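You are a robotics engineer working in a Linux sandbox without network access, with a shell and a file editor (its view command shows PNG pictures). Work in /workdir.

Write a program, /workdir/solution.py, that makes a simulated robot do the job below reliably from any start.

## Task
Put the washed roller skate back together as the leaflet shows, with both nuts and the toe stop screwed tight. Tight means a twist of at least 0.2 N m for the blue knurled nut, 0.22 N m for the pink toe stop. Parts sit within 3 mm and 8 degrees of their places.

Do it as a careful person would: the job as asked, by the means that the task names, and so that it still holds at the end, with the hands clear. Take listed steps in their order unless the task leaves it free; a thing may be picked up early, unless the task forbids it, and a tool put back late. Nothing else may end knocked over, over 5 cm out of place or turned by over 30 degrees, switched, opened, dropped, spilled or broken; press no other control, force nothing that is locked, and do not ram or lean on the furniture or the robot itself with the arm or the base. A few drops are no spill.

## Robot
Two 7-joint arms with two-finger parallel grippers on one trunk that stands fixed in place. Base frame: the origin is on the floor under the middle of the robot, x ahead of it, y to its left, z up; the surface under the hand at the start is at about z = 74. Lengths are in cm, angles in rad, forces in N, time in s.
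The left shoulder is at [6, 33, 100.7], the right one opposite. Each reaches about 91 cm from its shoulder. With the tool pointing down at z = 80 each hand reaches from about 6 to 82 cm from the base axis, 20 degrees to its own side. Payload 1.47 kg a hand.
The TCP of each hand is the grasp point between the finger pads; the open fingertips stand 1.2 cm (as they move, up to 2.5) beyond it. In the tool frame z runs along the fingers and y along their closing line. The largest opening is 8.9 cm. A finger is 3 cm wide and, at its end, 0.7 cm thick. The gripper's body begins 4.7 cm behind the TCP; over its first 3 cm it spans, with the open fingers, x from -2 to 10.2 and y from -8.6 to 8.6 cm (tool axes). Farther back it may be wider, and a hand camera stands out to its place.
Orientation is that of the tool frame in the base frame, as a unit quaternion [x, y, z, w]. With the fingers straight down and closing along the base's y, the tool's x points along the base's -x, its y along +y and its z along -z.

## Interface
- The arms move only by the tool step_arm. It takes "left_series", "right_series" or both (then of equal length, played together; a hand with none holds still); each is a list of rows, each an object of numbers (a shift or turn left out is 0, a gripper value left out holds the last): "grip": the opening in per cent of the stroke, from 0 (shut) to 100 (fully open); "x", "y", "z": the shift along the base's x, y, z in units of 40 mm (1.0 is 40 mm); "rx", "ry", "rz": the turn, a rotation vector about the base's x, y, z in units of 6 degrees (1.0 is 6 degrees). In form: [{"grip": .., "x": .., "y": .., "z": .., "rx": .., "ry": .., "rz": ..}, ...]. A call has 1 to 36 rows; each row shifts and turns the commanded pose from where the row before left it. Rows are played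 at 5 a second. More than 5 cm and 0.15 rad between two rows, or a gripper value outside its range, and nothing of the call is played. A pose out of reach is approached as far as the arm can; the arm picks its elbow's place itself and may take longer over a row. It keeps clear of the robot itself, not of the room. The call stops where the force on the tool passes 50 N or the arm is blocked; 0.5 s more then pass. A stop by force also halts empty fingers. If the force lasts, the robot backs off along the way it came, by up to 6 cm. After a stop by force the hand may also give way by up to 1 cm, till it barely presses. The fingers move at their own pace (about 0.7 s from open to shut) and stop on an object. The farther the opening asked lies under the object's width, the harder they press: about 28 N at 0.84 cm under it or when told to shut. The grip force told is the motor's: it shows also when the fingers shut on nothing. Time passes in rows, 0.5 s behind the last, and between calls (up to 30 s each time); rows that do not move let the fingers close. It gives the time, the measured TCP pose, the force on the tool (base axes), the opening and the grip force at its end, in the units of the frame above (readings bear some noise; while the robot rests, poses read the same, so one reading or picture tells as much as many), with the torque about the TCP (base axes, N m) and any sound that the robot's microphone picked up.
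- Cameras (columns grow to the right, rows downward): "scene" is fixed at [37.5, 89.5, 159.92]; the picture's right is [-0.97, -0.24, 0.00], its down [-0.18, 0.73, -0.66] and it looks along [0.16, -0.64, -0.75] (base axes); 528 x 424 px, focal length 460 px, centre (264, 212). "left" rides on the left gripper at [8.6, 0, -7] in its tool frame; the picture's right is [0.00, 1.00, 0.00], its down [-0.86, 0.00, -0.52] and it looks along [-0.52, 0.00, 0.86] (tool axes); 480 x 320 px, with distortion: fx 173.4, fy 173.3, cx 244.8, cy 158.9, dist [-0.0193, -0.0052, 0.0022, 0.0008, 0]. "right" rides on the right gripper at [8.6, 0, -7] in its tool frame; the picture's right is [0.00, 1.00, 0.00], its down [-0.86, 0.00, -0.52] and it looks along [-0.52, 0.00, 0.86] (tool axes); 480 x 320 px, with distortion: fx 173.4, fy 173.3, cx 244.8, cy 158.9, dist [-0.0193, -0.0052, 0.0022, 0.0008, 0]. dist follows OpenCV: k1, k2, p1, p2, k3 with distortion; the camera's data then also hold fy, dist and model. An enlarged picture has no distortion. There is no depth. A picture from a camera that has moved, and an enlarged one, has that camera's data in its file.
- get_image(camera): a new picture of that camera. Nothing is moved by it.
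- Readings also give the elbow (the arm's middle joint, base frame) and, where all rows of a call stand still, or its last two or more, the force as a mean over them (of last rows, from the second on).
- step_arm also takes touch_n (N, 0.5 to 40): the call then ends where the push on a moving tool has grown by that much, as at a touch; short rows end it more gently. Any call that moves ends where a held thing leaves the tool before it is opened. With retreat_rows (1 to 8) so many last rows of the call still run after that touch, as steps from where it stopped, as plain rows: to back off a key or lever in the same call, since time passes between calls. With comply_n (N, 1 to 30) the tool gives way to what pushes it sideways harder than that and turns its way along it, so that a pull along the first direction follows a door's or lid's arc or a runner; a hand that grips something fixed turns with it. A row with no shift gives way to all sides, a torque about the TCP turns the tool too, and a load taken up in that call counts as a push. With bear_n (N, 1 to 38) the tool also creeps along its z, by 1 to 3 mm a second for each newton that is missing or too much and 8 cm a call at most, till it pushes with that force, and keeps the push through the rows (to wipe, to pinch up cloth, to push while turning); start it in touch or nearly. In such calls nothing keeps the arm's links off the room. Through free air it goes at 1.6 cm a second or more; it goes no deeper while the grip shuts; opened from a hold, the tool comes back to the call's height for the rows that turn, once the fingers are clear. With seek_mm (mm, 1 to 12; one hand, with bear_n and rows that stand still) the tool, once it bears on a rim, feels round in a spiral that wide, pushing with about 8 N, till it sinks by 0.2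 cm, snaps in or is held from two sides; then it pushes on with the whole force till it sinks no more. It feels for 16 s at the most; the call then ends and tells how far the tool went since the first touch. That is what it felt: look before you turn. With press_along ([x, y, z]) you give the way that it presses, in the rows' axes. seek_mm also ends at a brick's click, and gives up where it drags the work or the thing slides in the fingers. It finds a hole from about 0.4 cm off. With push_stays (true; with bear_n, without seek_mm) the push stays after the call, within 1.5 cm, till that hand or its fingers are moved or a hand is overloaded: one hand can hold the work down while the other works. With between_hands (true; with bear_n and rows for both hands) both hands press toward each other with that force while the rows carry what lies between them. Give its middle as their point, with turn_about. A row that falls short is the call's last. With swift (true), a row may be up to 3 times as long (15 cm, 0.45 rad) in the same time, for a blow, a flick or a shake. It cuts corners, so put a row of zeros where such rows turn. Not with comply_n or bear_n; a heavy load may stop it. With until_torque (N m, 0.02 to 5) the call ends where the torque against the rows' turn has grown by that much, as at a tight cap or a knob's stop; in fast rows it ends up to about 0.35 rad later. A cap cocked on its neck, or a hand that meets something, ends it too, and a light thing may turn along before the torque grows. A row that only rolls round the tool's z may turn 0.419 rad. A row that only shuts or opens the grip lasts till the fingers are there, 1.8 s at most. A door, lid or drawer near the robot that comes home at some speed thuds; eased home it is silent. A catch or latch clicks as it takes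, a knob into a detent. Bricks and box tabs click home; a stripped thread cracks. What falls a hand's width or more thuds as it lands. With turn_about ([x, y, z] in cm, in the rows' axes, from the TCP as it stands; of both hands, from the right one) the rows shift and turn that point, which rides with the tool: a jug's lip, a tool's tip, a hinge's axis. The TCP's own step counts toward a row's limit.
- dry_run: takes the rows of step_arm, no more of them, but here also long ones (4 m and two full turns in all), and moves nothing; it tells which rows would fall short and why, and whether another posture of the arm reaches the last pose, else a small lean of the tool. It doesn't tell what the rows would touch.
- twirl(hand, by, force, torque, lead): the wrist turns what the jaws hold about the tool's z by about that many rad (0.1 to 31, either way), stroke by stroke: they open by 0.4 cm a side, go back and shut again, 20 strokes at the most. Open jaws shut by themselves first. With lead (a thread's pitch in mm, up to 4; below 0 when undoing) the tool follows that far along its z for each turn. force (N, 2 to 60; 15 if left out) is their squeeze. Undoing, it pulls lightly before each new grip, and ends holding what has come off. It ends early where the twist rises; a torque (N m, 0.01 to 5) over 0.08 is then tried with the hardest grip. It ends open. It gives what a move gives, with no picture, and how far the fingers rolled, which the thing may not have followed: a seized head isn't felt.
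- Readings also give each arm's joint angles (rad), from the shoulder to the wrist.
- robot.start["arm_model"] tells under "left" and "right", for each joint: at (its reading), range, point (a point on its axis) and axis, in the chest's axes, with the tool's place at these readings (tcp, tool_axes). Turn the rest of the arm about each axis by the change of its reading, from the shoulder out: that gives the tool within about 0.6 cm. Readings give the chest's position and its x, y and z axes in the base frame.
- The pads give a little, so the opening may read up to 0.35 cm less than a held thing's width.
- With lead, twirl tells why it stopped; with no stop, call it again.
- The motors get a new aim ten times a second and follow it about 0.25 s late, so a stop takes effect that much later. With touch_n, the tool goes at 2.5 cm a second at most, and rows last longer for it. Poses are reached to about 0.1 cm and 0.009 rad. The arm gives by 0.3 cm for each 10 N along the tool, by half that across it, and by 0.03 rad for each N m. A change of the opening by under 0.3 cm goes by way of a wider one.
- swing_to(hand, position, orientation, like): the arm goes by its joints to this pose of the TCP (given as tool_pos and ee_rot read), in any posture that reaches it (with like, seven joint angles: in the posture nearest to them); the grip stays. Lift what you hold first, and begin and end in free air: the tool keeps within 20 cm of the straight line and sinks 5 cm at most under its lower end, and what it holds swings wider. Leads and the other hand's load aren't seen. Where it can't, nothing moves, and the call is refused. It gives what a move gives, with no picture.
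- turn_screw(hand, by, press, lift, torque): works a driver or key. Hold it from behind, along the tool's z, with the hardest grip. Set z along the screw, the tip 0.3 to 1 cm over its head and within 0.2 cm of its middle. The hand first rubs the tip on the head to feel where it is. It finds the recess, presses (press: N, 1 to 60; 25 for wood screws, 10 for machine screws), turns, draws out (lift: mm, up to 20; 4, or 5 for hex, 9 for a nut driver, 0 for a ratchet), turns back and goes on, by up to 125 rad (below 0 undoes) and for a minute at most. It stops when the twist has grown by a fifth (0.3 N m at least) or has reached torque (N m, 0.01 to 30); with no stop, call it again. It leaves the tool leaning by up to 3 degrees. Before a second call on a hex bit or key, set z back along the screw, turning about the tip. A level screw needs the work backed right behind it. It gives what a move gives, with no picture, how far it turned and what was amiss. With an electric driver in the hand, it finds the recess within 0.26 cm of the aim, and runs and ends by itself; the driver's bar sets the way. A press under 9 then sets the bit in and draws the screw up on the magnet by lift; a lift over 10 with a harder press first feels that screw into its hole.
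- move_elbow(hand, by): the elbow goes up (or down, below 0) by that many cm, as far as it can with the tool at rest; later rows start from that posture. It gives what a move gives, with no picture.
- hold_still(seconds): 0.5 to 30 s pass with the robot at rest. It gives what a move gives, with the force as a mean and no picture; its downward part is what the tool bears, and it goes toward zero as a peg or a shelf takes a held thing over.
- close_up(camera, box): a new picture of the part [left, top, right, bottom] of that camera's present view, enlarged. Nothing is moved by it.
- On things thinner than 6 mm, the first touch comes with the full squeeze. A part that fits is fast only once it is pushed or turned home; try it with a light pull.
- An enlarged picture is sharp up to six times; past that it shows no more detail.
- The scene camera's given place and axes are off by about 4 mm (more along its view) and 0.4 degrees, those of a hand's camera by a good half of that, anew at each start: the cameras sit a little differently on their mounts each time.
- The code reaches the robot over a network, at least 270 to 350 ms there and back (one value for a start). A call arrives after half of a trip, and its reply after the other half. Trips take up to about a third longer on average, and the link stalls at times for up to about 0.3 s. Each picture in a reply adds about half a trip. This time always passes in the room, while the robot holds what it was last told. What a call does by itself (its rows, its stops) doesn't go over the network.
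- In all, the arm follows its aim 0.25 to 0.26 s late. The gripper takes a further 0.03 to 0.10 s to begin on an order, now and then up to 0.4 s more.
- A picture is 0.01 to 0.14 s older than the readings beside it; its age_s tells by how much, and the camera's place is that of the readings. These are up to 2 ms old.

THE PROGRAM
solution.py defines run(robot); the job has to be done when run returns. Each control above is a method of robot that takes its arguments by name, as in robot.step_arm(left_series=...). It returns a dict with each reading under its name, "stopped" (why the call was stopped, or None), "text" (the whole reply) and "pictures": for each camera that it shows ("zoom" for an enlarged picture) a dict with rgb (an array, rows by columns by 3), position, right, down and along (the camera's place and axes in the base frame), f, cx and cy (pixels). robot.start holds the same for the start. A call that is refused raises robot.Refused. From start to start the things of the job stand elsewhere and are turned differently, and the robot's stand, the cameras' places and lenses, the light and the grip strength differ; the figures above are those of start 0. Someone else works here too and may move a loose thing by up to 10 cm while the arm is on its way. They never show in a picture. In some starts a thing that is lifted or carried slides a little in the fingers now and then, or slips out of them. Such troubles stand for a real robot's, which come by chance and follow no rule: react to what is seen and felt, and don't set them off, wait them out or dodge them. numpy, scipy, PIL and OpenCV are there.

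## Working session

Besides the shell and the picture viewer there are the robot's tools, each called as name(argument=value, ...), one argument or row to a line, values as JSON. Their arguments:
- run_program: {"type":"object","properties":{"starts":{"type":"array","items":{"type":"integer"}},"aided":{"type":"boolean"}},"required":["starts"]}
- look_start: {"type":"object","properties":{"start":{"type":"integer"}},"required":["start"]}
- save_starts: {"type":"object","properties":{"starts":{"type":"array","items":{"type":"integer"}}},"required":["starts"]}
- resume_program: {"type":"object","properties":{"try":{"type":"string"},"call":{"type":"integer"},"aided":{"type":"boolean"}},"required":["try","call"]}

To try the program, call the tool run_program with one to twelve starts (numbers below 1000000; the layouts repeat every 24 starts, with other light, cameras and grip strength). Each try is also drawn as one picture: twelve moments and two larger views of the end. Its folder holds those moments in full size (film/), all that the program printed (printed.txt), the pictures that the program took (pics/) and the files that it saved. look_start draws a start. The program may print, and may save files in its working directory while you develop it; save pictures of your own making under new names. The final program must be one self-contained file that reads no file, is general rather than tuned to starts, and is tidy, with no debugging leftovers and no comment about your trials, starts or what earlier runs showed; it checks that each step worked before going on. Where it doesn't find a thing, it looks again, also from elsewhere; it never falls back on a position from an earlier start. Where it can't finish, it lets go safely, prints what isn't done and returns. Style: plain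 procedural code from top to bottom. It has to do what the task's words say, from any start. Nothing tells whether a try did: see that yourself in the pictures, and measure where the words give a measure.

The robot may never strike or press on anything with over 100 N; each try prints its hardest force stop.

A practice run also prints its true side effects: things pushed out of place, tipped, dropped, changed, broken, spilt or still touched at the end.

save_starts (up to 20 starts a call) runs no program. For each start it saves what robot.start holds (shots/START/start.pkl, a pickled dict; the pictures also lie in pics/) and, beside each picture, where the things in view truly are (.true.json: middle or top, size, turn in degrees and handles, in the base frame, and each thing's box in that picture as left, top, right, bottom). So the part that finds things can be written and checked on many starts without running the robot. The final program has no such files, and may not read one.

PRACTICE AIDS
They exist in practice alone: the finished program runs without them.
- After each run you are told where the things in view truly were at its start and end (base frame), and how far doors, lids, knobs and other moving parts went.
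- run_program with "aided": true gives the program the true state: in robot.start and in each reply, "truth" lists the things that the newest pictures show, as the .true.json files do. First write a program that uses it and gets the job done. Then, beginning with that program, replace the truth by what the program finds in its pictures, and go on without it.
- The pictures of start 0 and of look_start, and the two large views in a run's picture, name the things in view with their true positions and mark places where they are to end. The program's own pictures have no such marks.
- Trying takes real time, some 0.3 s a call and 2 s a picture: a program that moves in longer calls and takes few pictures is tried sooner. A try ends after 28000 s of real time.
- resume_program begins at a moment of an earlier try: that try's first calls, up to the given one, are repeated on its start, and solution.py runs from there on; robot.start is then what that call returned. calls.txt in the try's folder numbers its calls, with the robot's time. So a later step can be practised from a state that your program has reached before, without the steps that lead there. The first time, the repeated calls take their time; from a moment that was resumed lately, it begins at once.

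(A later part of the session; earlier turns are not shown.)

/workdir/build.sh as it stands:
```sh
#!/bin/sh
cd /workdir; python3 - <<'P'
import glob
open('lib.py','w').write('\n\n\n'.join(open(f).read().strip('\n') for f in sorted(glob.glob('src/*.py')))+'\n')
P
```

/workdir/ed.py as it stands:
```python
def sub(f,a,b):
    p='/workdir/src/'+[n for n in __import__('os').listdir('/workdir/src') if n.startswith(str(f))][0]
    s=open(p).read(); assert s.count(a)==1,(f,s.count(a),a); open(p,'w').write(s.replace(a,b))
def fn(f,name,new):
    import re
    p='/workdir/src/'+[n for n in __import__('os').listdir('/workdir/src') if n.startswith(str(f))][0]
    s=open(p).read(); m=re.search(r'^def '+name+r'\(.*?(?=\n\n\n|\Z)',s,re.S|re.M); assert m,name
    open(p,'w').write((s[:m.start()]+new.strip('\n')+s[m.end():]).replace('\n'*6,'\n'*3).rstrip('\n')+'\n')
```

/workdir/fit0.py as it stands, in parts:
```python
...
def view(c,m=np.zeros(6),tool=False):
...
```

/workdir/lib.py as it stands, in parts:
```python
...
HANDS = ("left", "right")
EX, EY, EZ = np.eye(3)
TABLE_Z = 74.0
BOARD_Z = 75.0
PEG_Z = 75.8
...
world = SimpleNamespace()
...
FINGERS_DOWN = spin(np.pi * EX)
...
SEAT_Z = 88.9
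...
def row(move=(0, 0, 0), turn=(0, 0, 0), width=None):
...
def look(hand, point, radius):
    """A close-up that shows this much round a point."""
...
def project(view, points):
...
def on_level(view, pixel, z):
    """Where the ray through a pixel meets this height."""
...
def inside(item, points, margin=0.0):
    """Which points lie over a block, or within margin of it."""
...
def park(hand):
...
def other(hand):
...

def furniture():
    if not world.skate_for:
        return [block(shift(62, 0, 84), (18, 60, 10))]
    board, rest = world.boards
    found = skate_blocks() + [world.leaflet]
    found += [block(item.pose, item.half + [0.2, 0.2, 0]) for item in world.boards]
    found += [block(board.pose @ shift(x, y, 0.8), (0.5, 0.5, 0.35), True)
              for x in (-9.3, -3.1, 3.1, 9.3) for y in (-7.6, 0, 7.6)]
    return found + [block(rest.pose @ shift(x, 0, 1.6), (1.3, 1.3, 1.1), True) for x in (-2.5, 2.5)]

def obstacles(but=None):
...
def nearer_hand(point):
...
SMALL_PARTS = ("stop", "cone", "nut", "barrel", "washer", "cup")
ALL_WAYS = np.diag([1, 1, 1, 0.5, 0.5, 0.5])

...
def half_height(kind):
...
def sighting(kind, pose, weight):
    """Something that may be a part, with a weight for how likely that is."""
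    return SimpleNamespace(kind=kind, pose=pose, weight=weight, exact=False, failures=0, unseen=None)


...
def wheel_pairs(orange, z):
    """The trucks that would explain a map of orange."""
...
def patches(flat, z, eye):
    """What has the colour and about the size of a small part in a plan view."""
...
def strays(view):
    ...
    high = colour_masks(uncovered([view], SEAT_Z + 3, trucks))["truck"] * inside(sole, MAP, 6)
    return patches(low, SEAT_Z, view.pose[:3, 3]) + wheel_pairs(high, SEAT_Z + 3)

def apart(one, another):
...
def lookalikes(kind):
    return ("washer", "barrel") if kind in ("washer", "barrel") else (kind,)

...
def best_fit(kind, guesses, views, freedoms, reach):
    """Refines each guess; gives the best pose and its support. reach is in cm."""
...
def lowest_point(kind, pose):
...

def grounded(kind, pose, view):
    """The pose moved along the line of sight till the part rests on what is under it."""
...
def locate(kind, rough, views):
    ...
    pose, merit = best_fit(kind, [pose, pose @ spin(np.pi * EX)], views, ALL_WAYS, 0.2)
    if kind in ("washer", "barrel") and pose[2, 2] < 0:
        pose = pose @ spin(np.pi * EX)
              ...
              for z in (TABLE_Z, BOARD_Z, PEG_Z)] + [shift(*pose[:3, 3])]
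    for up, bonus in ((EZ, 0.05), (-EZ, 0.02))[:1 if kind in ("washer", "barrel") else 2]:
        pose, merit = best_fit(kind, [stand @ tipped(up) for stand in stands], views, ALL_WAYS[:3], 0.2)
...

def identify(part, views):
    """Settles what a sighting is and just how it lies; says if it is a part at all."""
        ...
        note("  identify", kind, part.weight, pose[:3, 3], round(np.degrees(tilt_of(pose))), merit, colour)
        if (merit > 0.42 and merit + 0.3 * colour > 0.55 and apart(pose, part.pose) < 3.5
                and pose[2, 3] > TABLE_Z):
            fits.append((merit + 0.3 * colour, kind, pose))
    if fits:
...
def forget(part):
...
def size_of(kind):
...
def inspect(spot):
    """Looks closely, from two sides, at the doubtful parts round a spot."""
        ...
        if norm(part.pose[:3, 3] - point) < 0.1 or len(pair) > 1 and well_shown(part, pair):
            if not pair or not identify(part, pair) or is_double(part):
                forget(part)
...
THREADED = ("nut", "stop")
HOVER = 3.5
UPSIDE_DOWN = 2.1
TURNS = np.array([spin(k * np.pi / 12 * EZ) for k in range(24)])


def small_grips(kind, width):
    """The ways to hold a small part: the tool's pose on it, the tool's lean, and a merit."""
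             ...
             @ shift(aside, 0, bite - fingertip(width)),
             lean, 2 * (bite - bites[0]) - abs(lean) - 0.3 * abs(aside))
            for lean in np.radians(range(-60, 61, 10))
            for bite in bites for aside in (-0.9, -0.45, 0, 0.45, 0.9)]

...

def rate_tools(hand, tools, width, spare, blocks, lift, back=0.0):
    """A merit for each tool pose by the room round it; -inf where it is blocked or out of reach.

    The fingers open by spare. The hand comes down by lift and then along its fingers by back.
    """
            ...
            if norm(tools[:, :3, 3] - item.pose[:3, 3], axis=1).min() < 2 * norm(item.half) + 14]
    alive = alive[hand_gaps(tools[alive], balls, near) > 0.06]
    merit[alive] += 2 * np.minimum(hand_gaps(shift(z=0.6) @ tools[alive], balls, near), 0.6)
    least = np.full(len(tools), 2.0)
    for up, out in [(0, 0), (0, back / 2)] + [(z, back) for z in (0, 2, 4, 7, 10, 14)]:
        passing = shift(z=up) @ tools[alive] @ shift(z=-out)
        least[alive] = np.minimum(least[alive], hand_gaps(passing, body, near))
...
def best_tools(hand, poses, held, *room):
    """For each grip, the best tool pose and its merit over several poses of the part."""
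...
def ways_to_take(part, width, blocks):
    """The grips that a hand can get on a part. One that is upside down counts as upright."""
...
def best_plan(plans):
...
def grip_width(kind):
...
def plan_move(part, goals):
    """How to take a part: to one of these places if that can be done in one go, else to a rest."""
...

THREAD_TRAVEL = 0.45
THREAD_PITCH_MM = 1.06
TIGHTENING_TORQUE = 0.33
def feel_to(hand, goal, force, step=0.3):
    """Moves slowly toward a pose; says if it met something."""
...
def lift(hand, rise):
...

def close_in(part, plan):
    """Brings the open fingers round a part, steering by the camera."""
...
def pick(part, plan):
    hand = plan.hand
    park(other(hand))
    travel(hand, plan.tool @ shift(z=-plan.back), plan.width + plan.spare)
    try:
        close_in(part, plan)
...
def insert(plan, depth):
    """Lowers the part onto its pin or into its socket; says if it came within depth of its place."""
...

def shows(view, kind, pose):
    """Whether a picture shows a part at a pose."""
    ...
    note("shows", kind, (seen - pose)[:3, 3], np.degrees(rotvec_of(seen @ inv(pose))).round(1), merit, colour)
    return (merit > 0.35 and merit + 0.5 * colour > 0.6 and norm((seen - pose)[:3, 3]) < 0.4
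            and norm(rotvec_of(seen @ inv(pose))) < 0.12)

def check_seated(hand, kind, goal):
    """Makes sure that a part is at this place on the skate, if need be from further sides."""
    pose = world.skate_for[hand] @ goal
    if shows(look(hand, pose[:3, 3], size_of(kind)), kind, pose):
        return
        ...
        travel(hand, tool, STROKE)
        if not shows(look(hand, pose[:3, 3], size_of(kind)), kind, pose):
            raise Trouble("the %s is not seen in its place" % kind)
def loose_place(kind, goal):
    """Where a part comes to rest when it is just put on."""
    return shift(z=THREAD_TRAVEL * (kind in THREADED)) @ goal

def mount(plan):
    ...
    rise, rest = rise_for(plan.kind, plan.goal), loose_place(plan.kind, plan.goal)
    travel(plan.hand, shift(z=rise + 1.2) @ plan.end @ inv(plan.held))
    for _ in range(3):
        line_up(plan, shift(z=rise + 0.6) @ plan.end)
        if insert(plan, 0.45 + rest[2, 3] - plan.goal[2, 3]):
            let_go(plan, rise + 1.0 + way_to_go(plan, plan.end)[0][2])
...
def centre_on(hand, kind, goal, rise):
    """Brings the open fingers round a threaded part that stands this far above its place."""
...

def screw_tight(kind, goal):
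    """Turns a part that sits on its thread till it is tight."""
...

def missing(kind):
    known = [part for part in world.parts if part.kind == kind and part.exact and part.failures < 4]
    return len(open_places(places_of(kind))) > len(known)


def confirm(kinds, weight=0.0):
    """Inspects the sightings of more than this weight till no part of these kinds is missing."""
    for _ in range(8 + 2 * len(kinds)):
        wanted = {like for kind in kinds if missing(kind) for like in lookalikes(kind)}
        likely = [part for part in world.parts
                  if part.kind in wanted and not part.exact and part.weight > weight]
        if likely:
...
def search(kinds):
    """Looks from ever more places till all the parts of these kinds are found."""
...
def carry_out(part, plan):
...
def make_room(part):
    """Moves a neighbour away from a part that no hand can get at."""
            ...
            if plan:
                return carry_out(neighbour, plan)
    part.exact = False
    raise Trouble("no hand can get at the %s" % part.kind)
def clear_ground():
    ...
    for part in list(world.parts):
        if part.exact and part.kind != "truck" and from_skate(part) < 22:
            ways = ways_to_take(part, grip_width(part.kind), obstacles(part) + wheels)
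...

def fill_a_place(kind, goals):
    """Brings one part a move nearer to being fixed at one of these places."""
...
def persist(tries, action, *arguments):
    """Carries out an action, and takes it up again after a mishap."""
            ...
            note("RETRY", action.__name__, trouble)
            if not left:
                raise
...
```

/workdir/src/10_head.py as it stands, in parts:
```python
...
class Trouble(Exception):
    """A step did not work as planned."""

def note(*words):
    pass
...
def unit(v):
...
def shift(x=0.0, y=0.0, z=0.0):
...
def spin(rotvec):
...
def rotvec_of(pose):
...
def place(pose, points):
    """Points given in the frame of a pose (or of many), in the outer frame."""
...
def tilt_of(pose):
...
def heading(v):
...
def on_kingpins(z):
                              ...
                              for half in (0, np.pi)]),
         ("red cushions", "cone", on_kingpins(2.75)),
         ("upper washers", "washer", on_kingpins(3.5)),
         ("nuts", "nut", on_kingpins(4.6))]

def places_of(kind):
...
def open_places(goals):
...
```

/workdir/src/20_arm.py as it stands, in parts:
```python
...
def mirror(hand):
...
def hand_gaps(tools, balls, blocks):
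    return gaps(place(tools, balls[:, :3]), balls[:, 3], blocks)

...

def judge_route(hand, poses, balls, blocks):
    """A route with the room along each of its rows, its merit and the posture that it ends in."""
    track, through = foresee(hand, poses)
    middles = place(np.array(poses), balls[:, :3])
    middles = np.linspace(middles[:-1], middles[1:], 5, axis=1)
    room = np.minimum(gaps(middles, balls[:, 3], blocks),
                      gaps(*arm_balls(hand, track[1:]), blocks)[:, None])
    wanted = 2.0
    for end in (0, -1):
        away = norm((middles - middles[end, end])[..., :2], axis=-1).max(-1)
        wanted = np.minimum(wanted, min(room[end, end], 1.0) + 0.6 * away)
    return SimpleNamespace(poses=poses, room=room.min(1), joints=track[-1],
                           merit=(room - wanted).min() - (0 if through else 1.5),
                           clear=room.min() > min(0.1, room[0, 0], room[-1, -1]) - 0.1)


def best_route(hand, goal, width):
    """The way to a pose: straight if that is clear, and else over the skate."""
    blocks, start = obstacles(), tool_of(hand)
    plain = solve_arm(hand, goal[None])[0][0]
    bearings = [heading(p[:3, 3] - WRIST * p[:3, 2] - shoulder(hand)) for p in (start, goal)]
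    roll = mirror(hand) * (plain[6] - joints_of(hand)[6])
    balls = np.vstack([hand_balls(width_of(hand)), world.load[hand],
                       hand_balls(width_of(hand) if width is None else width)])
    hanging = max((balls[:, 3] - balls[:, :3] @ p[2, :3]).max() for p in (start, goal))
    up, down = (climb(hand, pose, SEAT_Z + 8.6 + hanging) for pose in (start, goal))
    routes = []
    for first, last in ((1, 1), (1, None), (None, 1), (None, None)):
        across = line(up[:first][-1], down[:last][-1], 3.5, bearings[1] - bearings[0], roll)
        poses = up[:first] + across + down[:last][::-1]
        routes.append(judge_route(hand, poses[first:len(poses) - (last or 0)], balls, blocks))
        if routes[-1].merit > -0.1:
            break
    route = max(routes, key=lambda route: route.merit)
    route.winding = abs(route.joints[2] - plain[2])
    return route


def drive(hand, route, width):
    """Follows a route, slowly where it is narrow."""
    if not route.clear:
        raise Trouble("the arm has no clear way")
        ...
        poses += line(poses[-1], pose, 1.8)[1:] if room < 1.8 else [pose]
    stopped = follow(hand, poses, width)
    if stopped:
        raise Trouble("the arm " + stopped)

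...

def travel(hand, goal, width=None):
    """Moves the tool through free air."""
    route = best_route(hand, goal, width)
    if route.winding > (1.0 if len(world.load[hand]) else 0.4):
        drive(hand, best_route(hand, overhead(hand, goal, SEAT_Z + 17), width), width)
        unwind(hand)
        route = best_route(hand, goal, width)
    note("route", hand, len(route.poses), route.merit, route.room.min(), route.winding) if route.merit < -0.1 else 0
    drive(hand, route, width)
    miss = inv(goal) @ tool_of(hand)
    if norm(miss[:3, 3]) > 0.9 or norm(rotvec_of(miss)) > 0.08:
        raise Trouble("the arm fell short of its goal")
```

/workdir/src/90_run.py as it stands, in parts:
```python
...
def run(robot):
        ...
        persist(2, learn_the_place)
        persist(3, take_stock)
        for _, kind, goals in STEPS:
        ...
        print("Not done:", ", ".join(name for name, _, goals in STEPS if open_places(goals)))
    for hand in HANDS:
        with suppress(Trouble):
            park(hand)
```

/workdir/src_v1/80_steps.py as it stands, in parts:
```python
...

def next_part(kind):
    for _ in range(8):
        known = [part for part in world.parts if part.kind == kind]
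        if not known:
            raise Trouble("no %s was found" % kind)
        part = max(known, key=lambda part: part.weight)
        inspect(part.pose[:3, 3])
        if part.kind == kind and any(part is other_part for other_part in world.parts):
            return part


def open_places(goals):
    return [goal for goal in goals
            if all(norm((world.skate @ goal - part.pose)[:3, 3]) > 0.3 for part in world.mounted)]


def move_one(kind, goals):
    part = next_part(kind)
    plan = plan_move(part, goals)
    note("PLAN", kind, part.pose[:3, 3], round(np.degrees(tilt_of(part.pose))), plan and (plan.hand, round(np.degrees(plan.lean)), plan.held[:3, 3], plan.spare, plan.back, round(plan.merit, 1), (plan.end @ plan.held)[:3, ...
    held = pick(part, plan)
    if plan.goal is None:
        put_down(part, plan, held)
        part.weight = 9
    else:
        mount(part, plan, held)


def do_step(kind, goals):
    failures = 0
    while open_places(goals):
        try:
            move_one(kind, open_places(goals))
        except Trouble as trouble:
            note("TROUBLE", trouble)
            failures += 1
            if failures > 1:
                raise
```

```bash
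cd /workdir && python3 - <<'P'
from ed import *
sub(10,'on_kingpins(2.75)','on_kingpins(2.78)'); sub(10,'on_kingpins(3.5)','on_kingpins(3.56)'); sub(10,'on_kingpins(4.6)','on_kingpins(4.68)')
sub(10,'''def note(*words):''','''class DeadEnd(Trouble):
    """A step cannot be done, however often it is tried."""


def note(*words):''')
fn(20,'climb','''
def from_skate(point):
    """The level vector to a point from the skate's middle line."""
    along = np.clip(place(inv(world.skate), point)[0], -SOCKET_X, SOCKET_X)
    return (point - place(world.skate, along * EX)) * [1, 1, 0]


def ascent(point, rise, dodge):
    """The shift that lifts by rise from a point, and moves away from the skate by up to dodge."""
    aside = dodge * min(1.0, rise / 6) * unit(from_skate(point)) if dodge else 0.0
    return shift(*aside + rise * EZ)


def climb(hand, tool, height, dodge=0.0):
    """Poses that lead up from the tool's to this height."""
    poses, rise = [tool], height - tool[2, 3]
    for z in np.linspace(0, rise, 2 + int(rise / 3.2))[1:] if rise > 0 else ():
        poses += line(poses[-1], overhead(hand, ascent(tool[:3, 3], z, dodge) @ tool, 0))[1:]
    return poses
''')
fn(20,'best_route','''
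def best_route(hand, goal, width):
    """The way to a pose: straight if that is clear, and else over the skate."""
    blocks, start = obstacles(), tool_of(hand)
    plain = solve_arm(hand, goal[None])[0][0]
    bearings = [heading(p[:3, 3] - WRIST * p[:3, 2] - shoulder(hand)) for p in (start, goal)]
    roll = mirror(hand) * (plain[6] - joints_of(hand)[6])
    balls = [np.vstack([hand_balls(opening), world.load[hand]])
             for opening in (width_of(hand), width_of(hand) if width is None else width)]
    hanging = max((each[:, 3] - each[:, :3] @ pose[2, :3]).max()
                  for each, pose in product(balls, (start, goal)))
    legs = [[[pose]] + [climb(hand, pose, SEAT_Z + 8.6 + hanging, dodge)
                        for dodge in (DODGES if world.skate_for and pose[2, 3] < SEAT_Z else (0,))]
            for pose in (start, goal)]
    routes = []
    for up, down in product(*legs):
        across = line(up[-1], down[-1], 3.5, bearings[1] - bearings[0], roll)
        poses = up[len(up) == 1:] + across + down[len(down) == 1:][::-1]
        routes.append(judge_route(hand, poses, balls, blocks))
        if routes[-1].merit > -0.1:
            break
    route = max(routes, key=lambda route: route.merit + 10 * route.clear)
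    route.winding = abs(route.joints[2] - plain[2])
    return route
''')
fn(20,'judge_route','''
def judge_route(hand, poses, balls, blocks):
    """A route with the room along each of its rows, its merit and the posture that it ends in.

    balls fill the hand as it is at first, and as it is once the fingers have moved.
    """
    track, through = foresee(hand, poses)
    middles = np.array([place(pose, balls[k > 3 or k == len(poses) - 1][:, :3])
                        for k, pose in enumerate(poses)])
    middles = np.linspace(middles[:-1], middles[1:], 5, axis=1)
    room = np.minimum(gaps(middles, balls[0][:, 3], blocks),
                      gaps(*arm_balls(hand, track[1:]), blocks)[:, None])
    wanted = 2.0
    for end in (0, -1):
        away = norm((middles - middles[end, end])[..., :2], axis=-1).max(-1)
        wanted = np.minimum(wanted, min(room[end, end], 1.0) + 0.6 * away)
    return SimpleNamespace(poses=poses, room=room.min(1), joints=track[-1],
                           merit=(room - wanted).min() - (0 if through else 1.5),
                           clear=room.min() > min(0.1, room[0, 0], room[-1, -1]) - 0.1)
''')
sub(20,'def from_skate(point):','DODGES = (0.0, 2.0, 4.5)\n\n\ndef from_skate(point):')
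sub(20,'''    stopped = follow(hand, poses, width)
    if stopped:
        raise Trouble("the arm " + stopped)''','''    late = width is not None and width > width_of(hand) and route.room[:5].min() < 3
    stopped = late and follow(hand, poses[:4])
    stopped = stopped or follow(hand, poses[3 * late:] + poses[-1:] * 2 * late, width)
    if stopped:
        raise Trouble("the arm " + stopped)''')
P
sed -n '/^def drive/,/^def unwind/p' src/20_arm.py
```

```text
def drive(hand, route, width):
    """Follows a route, slowly where it is narrow."""
    if not route.clear:
        raise Trouble("the arm has no clear way")
    poses = route.poses[:1]
    for pose, room in zip(route.poses[1:], route.room):
        poses += line(poses[-1], pose, 1.8)[1:] if room < 1.8 else [pose]
    late = width is not None and width > width_of(hand) and route.room[:5].min() < 3
    stopped = late and follow(hand, poses[:4])
    stopped = stopped or follow(hand, poses[3 * late:] + poses[-1:] * 2 * late, width)
    if stopped:
        raise Trouble("the arm " + stopped)


def unwind(hand):
```

```bash
cd /workdir && python3 - <<'P'
from ed import *
sub(20,'''    late = width is not None and width > width_of(hand) and route.room[:5].min() < 3
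    stopped = late and follow(hand, poses[:4])
    stopped = stopped or follow(hand, poses[3 * late:] + poses[-1:] * 2 * late, width)
''','''    stopped = follow(hand, poses)
''')
sub(20,'def drive(hand, route, width):','def drive(hand, route):')
sub(20,'''ends in.

    balls fill the hand as it is at first, and as it is once the fingers have moved.
    """''','''ends in."""''')
sub(20,'''    middles = np.array([place(pose, balls[k > 3 or k == len(poses) - 1][:, :3])
                        for k, pose in enumerate(poses)])
''','''    middles = place(np.array(poses), balls[:, :3])
''')
sub(20,'balls[0][:, 3]','balls[:, 3]')
sub(20,'def best_route(hand, goal, width):','def best_route(hand, goal):')
sub(20,'''    balls = [np.vstack([hand_balls(opening), world.load[hand]])
             for opening in (width_of(hand), width_of(hand) if width is None else width)]
    hanging = max((each[:, 3] - each[:, :3] @ pose[2, :3]).max()
                  for each, pose in product(balls, (start, goal)))
''','''    balls = np.vstack([hand_balls(width_of(hand)), world.load[hand]])
    hanging = max((balls[:, 3] - balls[:, :3] @ pose[2, :3]).max() for pose in (start, goal))
''')
fn(20,'travel','''
def travel(hand, goal, width=None):
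    """Moves the tool through free air, and gives the fingers this opening."""
    if width is not None and width < width_of(hand) - 0.2:
        set_grip(hand, width)
    route = best_route(hand, goal)
    if route.winding > (1.0 if len(world.load[hand]) else 0.4):
        drive(hand, best_route(hand, overhead(hand, goal, SEAT_Z + 17)))
        unwind(hand)
        route = best_route(hand, goal)
    note("route", hand, len(route.poses), route.merit, route.room.min(), route.winding) if route.merit < -0.1 else 0
    drive(hand, route)
    miss = inv(goal) @ tool_of(hand)
    if norm(miss[:3, 3]) > 0.9 or norm(rotvec_of(miss)) > 0.08:
        raise Trouble("the arm fell short of its goal")
    if width is not None and width > width_of(hand) + 0.2:
        set_grip(hand, width)
''')
fn(20,'follow','''
def follow(hand, poses, **options):
    rows = [row(b[:3, 3] - a[:3, 3], rotvec_of(b @ inv(a))) for a, b in zip(poses, poses[1:])]
    return play(hand, rows, **options)
''')
# parts
sub(50,'''def furniture():''','''def pegs():
    """The tops of the parts board's pegs."""
    return [world.boards[0].pose @ shift(x, y, 0.5 + PEG_Z - BOARD_Z)
            for x, y in product((-9.3, -3.1, 3.1, 9.3), (-7.6, 0, 7.6))]


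def furniture():''')
sub(50,'''    board, rest = world.boards
''','''''')
sub(50,'''    found += [block(board.pose @ shift(x, y, 0.8), (0.5, 0.5, 0.35), True)
              for x in (-9.3, -3.1, 3.1, 9.3) for y in (-7.6, 0, 7.6)]
    return found + [block(rest.pose @ shift(x, 0, 1.6), (1.3, 1.3, 1.1), True) for x in (-2.5, 2.5)]''','''    found += [block(peg @ shift(z=-0.5), (0.5, 0.5, 0.35), True) for peg in pegs()]
    return found + [block(world.boards[1].pose @ shift(x, 0, 1.6), (1.3, 1.3, 1.1), True)
                    for x in (-2.5, 2.5)]''')
sub(50,'exact=False, failures=0, unseen=None)','exact=False,\n                           failures=0, doubted=None, glimpses=[])')
fn(50,'grounded','''
def levels_under(point):
    """The heights of what may bear a part that lies at this point."""
    raised = world.boards + [block(world.skate, (10, 5, 0))]
    levels = [BOARD_Z] * any(inside(item, point, 0.7) for item in raised)
    levels += [TABLE_Z] * (not any(inside(item, point, -0.7) for item in raised))
    return levels


def on_peg(pose):
    return any(apart(peg, pose) < 0.8 for peg in pegs()) and pose[2, 3] < PEG_Z + 2


def grounded(kind, pose, view):
    """The pose moved along the line of sight till the part rests on what is under it."""
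    low = lowest_point(kind, pose)
    if abs(pose[2, 2]) < 0.99:
        levels = levels_under(low)
    else:
        levels = levels_under(pose[:3, 3]) + [PEG_Z] * int(on_peg(pose))
    change = min((level - low[2] for level in levels), key=abs)
    if abs(change) > 0.6:
        return pose
    middle = on_level(view, project(view, pose[:3, 3]), pose[2, 3] + change)
    return shift(*middle - pose[:3, 3]) @ pose
''')
sub(50,'((EZ, 0.05), (-EZ, 0.02))[:1 if kind in ("washer", "barrel") else 2]','((EZ, 0.11), (-EZ, 0.08))[:1 if kind in REVERSIBLE else 2]')
sub(50,'if kind in ("washer", "barrel") and pose[2, 2] < 0','if kind in REVERSIBLE and pose[2, 2] < 0')
sub(50,'''    return ("washer", "barrel") if kind in ("washer", "barrel") else (kind,)''','''    """From afar, a washer in glare looks like a yellow cushion."""
    return REVERSIBLE if kind in REVERSIBLE else (kind,)''')
sub(50,'ALL_WAYS = np','REVERSIBLE = ("washer", "barrel")\nALL_WAYS = np')
sub(60,'kind in ("washer", "barrel")','kind in REVERSIBLE')
sub(50,'''        if (merit > 0.42 and merit + 0.3 * colour > 0.55 and apart(pose, part.pose) < 3.5
                and pose[2, 3] > TABLE_Z):
            fits.append((merit + 0.3 * colour, kind, pose))''','''        if merit + 0.3 * colour > 0.6 and apart(pose, part.pose) < 3.5 and pose[2, 3] > TABLE_Z:
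            expected = missing(kind) + 2 * (kind == "washer" and on_peg(pose))
            fits.append((merit + 0.3 * colour + 0.08 * expected, kind, pose))''')
sub(50,'''def identify(part, views):''','''def missing(kind):
    """Whether fewer parts of a kind are known than are still needed."""
    known = [part for part in world.parts if part.kind == kind and part.exact and part.failures < 5]
    return len(open_places(places_of(kind))) > len(known)


def wanted(part):
    return any(missing(kind) for kind in lookalikes(part.kind))


def identify(part, views):''')
sub(50,'''    return patches(low, SEAT_Z, view.pose[:3, 3]) + wheel_pairs(high, SEAT_Z + 3)''','''    found = patches(low, SEAT_Z, view.pose[:3, 3]) + wheel_pairs(high, SEAT_Z + 3)
    return [part for part in found if missing(part.kind) or wanted(part) and part.weight > 0.3]''')
sub(50,'not identify(part, pair) or','not identify(part, pair + part.glimpses) or')
sub(20,'wanted = 2.0','needed = 2.0'); sub(20,'wanted = np.minimum(wanted,','needed = np.minimum(needed,'); sub(20,'(room - wanted)','(room - needed)')
# planner
sub(60,'''lean, 2 * (bite - bites[0]) - abs(lean) - 0.3 * abs(aside))
            for lean in np.radians(range(-60, 61, 10))
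            for bite in bites for aside in (-0.9, -0.45, 0, 0.45, 0.9)]''','''lean, 2 * (bite - bites[0]) - abs(lean) - 0.3 * abs(aside) - (abs(aside) > 1))
            for lean in np.radians(range(-60, 61, 10))
            for bite in bites for aside in (-1.2, -0.9, -0.45, 0, 0.45, 0.9, 1.2)]''')
sub(60,'blocks, lift, back=0.0):','blocks, lift, back=0.0, dodge=0.0):')
sub(60,'passing = shift(z=up) @ tools[alive]','passing = ascent(tools[:, :3, 3].mean(0), up, dodge) @ tools[alive]')
sub(60,'''    The fingers open by spare. The hand comes down by lift and then along its fingers by back.''','''    The fingers open by spare. The hand comes down past the skate, dodging it by so much,
    then straight down by lift, and then along its fingers by back.''')
sub(60,'''    for hand in HANDS:
        for spare, back, cost in ((1.3, HOVER, 0.0), (0.7, HOVER, 1.0), (0.7, 9.0, 1.3)):
            tools, merit = best_tools(hand, poses, inv(grips), width, spare, blocks, 1.0, back)
            ways += [SimpleNamespace(hand=hand, kind=kind, width=width, spare=spare, back=back,
                                     tool=tools[k], held=inv(grips[k]), lean=leans[k],
                                     merit=merit[k] + merits[k] - cost)
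                     for k in np.flatnonzero(np.isfinite(merit))]
            if (merit + merits).max() > 2.2:
                break
    return ways''','''    for hand in HANDS:
        for spare, back, dodge, twist, cost in APPROACHES:
            turned = poses @ spin(twist * (kind != "truck") * EZ)
            tools, merit = best_tools(hand, turned, inv(grips), width, spare, blocks, 1.0, back, dodge)
            ways += [SimpleNamespace(hand=hand, kind=kind, width=width, spare=spare, back=back,
                                     tool=tools[k], held=inv(grips[k]), lean=leans[k],
                                     merit=merit[k] + merits[k] - cost)
                     for k in np.flatnonzero(np.isfinite(merit))]
            if (merit + merits).max() > 2.2 - cost:
                break
    return ways''')
sub(60,'''UPSIDE_DOWN = 2.1
''','''UPSIDE_DOWN = 2.1
# From roomy to cramped: spare, back and dodge as in rate_tools, a turn between TURNS, and a cost.
APPROACHES = [(1.3, HOVER, 0.0, 0.0, 0.0), (1.3, HOVER, 4.5, 0.0, 0.3), (0.7, HOVER, 0.0, 0.13, 1.0),
              (0.7, HOVER, 2.0, 0.065, 1.0), (0.7, 9.0, 2.0, 0.0, 1.3), (0.45, HOVER, 4.5, 0.195, 1.8)]
''')
sub(60,'''    alive = alive[hand_gaps(tools[alive], balls, near) > 0.06]
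''','''    alive = alive[hand_gaps(tools[alive], balls, []) > 0.06]
    alive = alive[hand_gaps(tools[alive], body[:12], near) > 0.4]
    alive = alive[hand_gaps(tools[alive], balls, near) > 0.06]
''')
# act
sub(70,'THREAD_TRAVEL = 0.45','THREAD_TRAVEL = {"stop": 0.43, "nut": 0.64}')
sub(70,'THREAD_TRAVEL * (kind in THREADED)','THREAD_TRAVEL.get(kind, 0.0)')
fn(70,'close_in','''
def sight_again(part, view):
    """Finds a part in a picture from close by. Doubt calls for an inspection, but only once."""
    fits = [(*best_fit(kind, [part.pose @ shift(z=half_height(part.kind) - half_height(kind))],
                       [view], ALL_WAYS[:2], 0.4), kind) for kind in lookalikes(part.kind)]
    seen, merit, kind = max(fits, key=lambda fit: fit[1] + 0.03 * (fit[2] == part.kind))
    view.marks = [(kind, seen)]
    note("hover", seen[:2, 3] - part.pose[:2, 3], merit)
    if kind != part.kind and merit > 0.7:
        part.kind, part.pose = kind, seen
        raise Trouble("the part has turned out to be a %s" % kind)
    if (merit < (0.45 if kind == "truck" else 0.6)
            and (part.doubted is None or apart(part.doubted, part.pose) > 0.4)):
        part.doubted, part.glimpses = part.pose, [view]
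        raise Trouble("the %s is not seen where it was" % part.kind)
    return seen if kind == part.kind and merit > 0.35 else part.pose


def close_in(part, plan):
    """Brings the open fingers round a part, steering by the camera."""
    hand, part.glimpses = plan.hand, []
    for back in (1.5, 0.0):
        seen = sight_again(part, look(hand, part.pose[:3, 3], size_of(part.kind)))
        plan.tool, part.pose = seen @ inv(part.pose) @ plan.tool, seen
        if feel_to(hand, plan.tool @ shift(z=-back), 4, 0.4):
            note("touched", tool_of(hand)[:3, 3] - plan.tool[:3, 3])
            if norm((tool_of(hand) - plan.tool)[:3, 3]) > 0.35:
                raise Trouble("the fingers met something beside the %s" % part.kind)
            lift(hand, 0.1)
''')
sub(70,'''        if insert(plan, 0.45 + rest[2, 3] - plan.goal[2, 3]):''','''        if insert(plan, min(0.45 + gap, (rise + gap) / 2)):''')
sub(70,'''    travel(plan.hand, shift(z=rise + 1.2)''','''    gap = rest[2, 3] - plan.goal[2, 3]
    travel(plan.hand, shift(z=rise + 1.2)''')
sub(70,'def shows(view, kind, pose):','def shows(view, kind, pose, slack):')
sub(70,'norm((seen - pose)[:3, 3]) < 0.4','norm((seen - pose)[:3, 3]) < slack')
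sub(70,'def check_seated(hand, kind, goal):','def check_seated(hand, kind, goal, slack=0.4):')
sub(70,'if shows(look(hand, pose[:3, 3], size_of(kind)), kind, pose):','if shows(look(hand, pose[:3, 3], size_of(kind)), kind, pose, slack):')
sub(70,'if not shows(look(hand, pose[:3, 3], size_of(kind)), kind, pose):','if not shows(look(hand, pose[:3, 3], size_of(kind)), kind, pose, slack):')
fn(70,'screw_tight','''
def twirl(hand, angle):
    """Turns the part between the fingers; gives how far they rolled and whether it is tight."""
    reply = call("twirl", hand=hand, by=angle, force=25, torque=TIGHTENING_TORQUE * (1 + (angle < 0)),
                 lead=float(np.copysign(THREAD_PITCH_MM, angle)))
    return abs(reply.get("fingers rolled", 0.0)), "rose to the torque" in (reply["stopped"] or "")


def screw_tight(part):
    """Turns a part that sits on its thread till it is tight."""
    kind, hand = part.kind, nearer_hand(part.pose[:3, 3])
    park(other(hand))
    above = (world.skate_for[hand] @ part.goal)[:3, 3] + (half_height(kind) + 4.0) * EZ
    at_hand = norm(tool_of(hand)[:3, 3] - above) < 6 and abs(joints_of(hand)[6]) < 2.5
    yaw = heading(tool_of(hand)[:3, 0] if at_hand else above - shoulder(hand))
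    travel(hand, shift(*above) @ spin(yaw * EZ) @ FINGERS_DOWN, grip_width(kind) + 1.0)
    tight, lead = False, THREAD_PITCH_MM / (20 * np.pi)
    try:
        for _ in range(8):
            centre_on(hand, kind, part.goal, max(0.05, THREAD_TRAVEL[kind] - lead * part.turned))
            rolled, tight = twirl(hand, 13.0)
            part.turned += rolled
            note("twirl", part.turned, "rose" if tight else world.reading["stopped"], tool_of(hand)[:3, 3] - (world.skate_for[hand] @ part.goal)[:3, 3], width_of(hand))
            if tight and lead * part.turned < THREAD_TRAVEL[kind] - 0.25:
                # Tight so soon, it is cocked on the thread: undo it and set it on afresh.
                twirl(hand, -part.turned - 1.0)
                feel_to(hand, shift(z=-0.5) @ tool_of(hand), 3, 0.2)
                set_grip(hand, grip_width(kind) + 1.0)
                part.turned, tight = 0.0, False
            if tight:
                break
    finally:
        lift(hand, above[2] - tool_of(hand)[2, 3])
    if not tight:
        raise Trouble("the %s does not come tight" % kind)
    check_seated(hand, kind, part.goal, 0.25)
''')
sub(70,'''    hand = plan.hand
    part.exact, part.weight, part.failures''','''    hand = plan.hand
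    if part.kind != plan.kind:
        return
    part.exact, part.weight, part.failures''')
# steps
fn(80,'missing','')
fn(80,'from_skate','')
fn(80,'confirm','''
def confirm(kinds):
    """Inspects the likeliest sightings till no part of these kinds is missing; says if none is."""
    for _ in range(6 + 3 * len(kinds)):
        world.parts = [part for part in world.parts if part.exact or wanted(part)]
        likely = [part for part in world.parts
                  if not part.exact and set(lookalikes(part.kind)) & set(kinds)]
        if not likely:
            break
        inspect(max(likely, key=lambda part: min(part.weight, 0.4) + part.pose[1, 3] / 1e3).pose)
    return not any(missing(kind) for kind in kinds)
''')
fn(80,'take_stock','')
sub(90,'persist(3, take_stock)','persist(3, search, KINDS)')
sub(50,'REVERSIBLE = (','KINDS = SMALL_PARTS + ("truck",)\nREVERSIBLE = (')
sub(80,'from_skate(part) < 22','norm(from_skate(part.pose[:3, 3])) < 22')
fn(80,'fill_a_place','''
def next_part(kind):
    """The part to take next: the one nearest the skate, where room will only get scarcer."""
    confirm(KINDS)
    for _ in range(2):
        search([kind])
        known = [part for part in world.parts if part.kind == kind and part.exact]
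        if known:
            return min(known, key=lambda part: norm(from_skate(part.pose[:3, 3]))
                       + 30 * max(0, part.failures - 1))
    raise DeadEnd("no %s was found" % kind)


def fill_a_place(kind, goals):
    """Brings one part a move nearer to being fixed at one of these places."""
    part = next_part(kind)
    goal = next((goal for goal in goals if tilt_of(part.pose) < 0.2 and norm(
        (world.skate @ loose_place(kind, goal) - part.pose)[:3, 3]) < 0.4), None)
    if goal is None:
        plan = plan_move(part, goals)
        if plan is None:
            make_room(part)
            return
        carry_out(part, plan)
        goal = plan.goal
    if goal is not None:
        forget(part)
        part.goal, part.pose, part.turned = goal, world.skate @ goal, 0.0
        if kind in THREADED:
            try:
                persist(3, screw_tight, part)
            except Trouble:
                world.parts.append(sighting(kind, part.pose, 9.0))
                raise
        world.mounted.append(part)
        note("MOUNTED", kind)
''')
sub(80,'if not left:','if not left or isinstance(trouble, DeadEnd):')
sub(80,'''                return carry_out(neighbour, plan)''','''                carry_out(neighbour, plan)
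                return''')
P
./build.sh; cat > t12.py <<'P'
from t11 import *
import glob
lib.note=lambda *w:0
d=sys.argv[1]; n=[int(l.split()[4]) for l in open(f'runs/{d}/log.txt') if '== call' in l and sys.argv[2] in l][int(sys.argv[3])]
load(d,n); world.parts=[]; kind=sys.argv[2]; print(d,kind,len(world.mounted),world.skate[:2,3])
t0=time.time()
for y in (12,10,8,6.5,-6.5,-8,-10):
    r=''
    for x in (-13,-8,-3,2,7,12):
        c=place(world.skate,[x,y,0]); lv=levels_under(c)[0]
        p=sighting(kind,shift(c[0],c[1],lv+half_height(kind)),1); w=ways_to_take(p,grip_width(kind),obstacles())
        r+=f'{best_plan(w).merit:5.1f}' if w else '    -'
    print(f'{y:5}',r,flush=True)
print(time.time()-t0)
P
(timeout 550 python3 t12.py 017_start1 cone 0 > o0.txt & timeout 550 python3 t12.py 017_start7 washer 3 > o1.txt; wait); cat o0.txt o1.txt
```

```text
017_start1 cone 10 [58.04 14.72]
   12   2.1  1.9  1.7  1.4  0.9  2.1
   10   2.0  1.1  1.0  0.4  0.5  1.5
    8   1.3  0.4 -0.3 -1.0    -  1.2
  6.5   1.3    -    -    -    - -0.4
 -6.5   1.3  0.6  0.7  0.9  0.7  0.9
   -8   1.6  0.7  1.1  1.3  0.7  1.1
  -10   2.0  1.3  1.5  1.7  1.3  1.5
44.394431829452515
017_start7 washer 12 [63.06  4.85]
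   12  -0.1    -    -    -    -    -
   10     -    -    -    -    -    -
    8     -    -    -    -    -    -
  6.5     -    -    -    -    -    -
 -6.5     -    -    -    -    -    -
   -8     -    -    -    -    -    -
  -10   0.3    -    -    -    -    -
12.35521650314331
```

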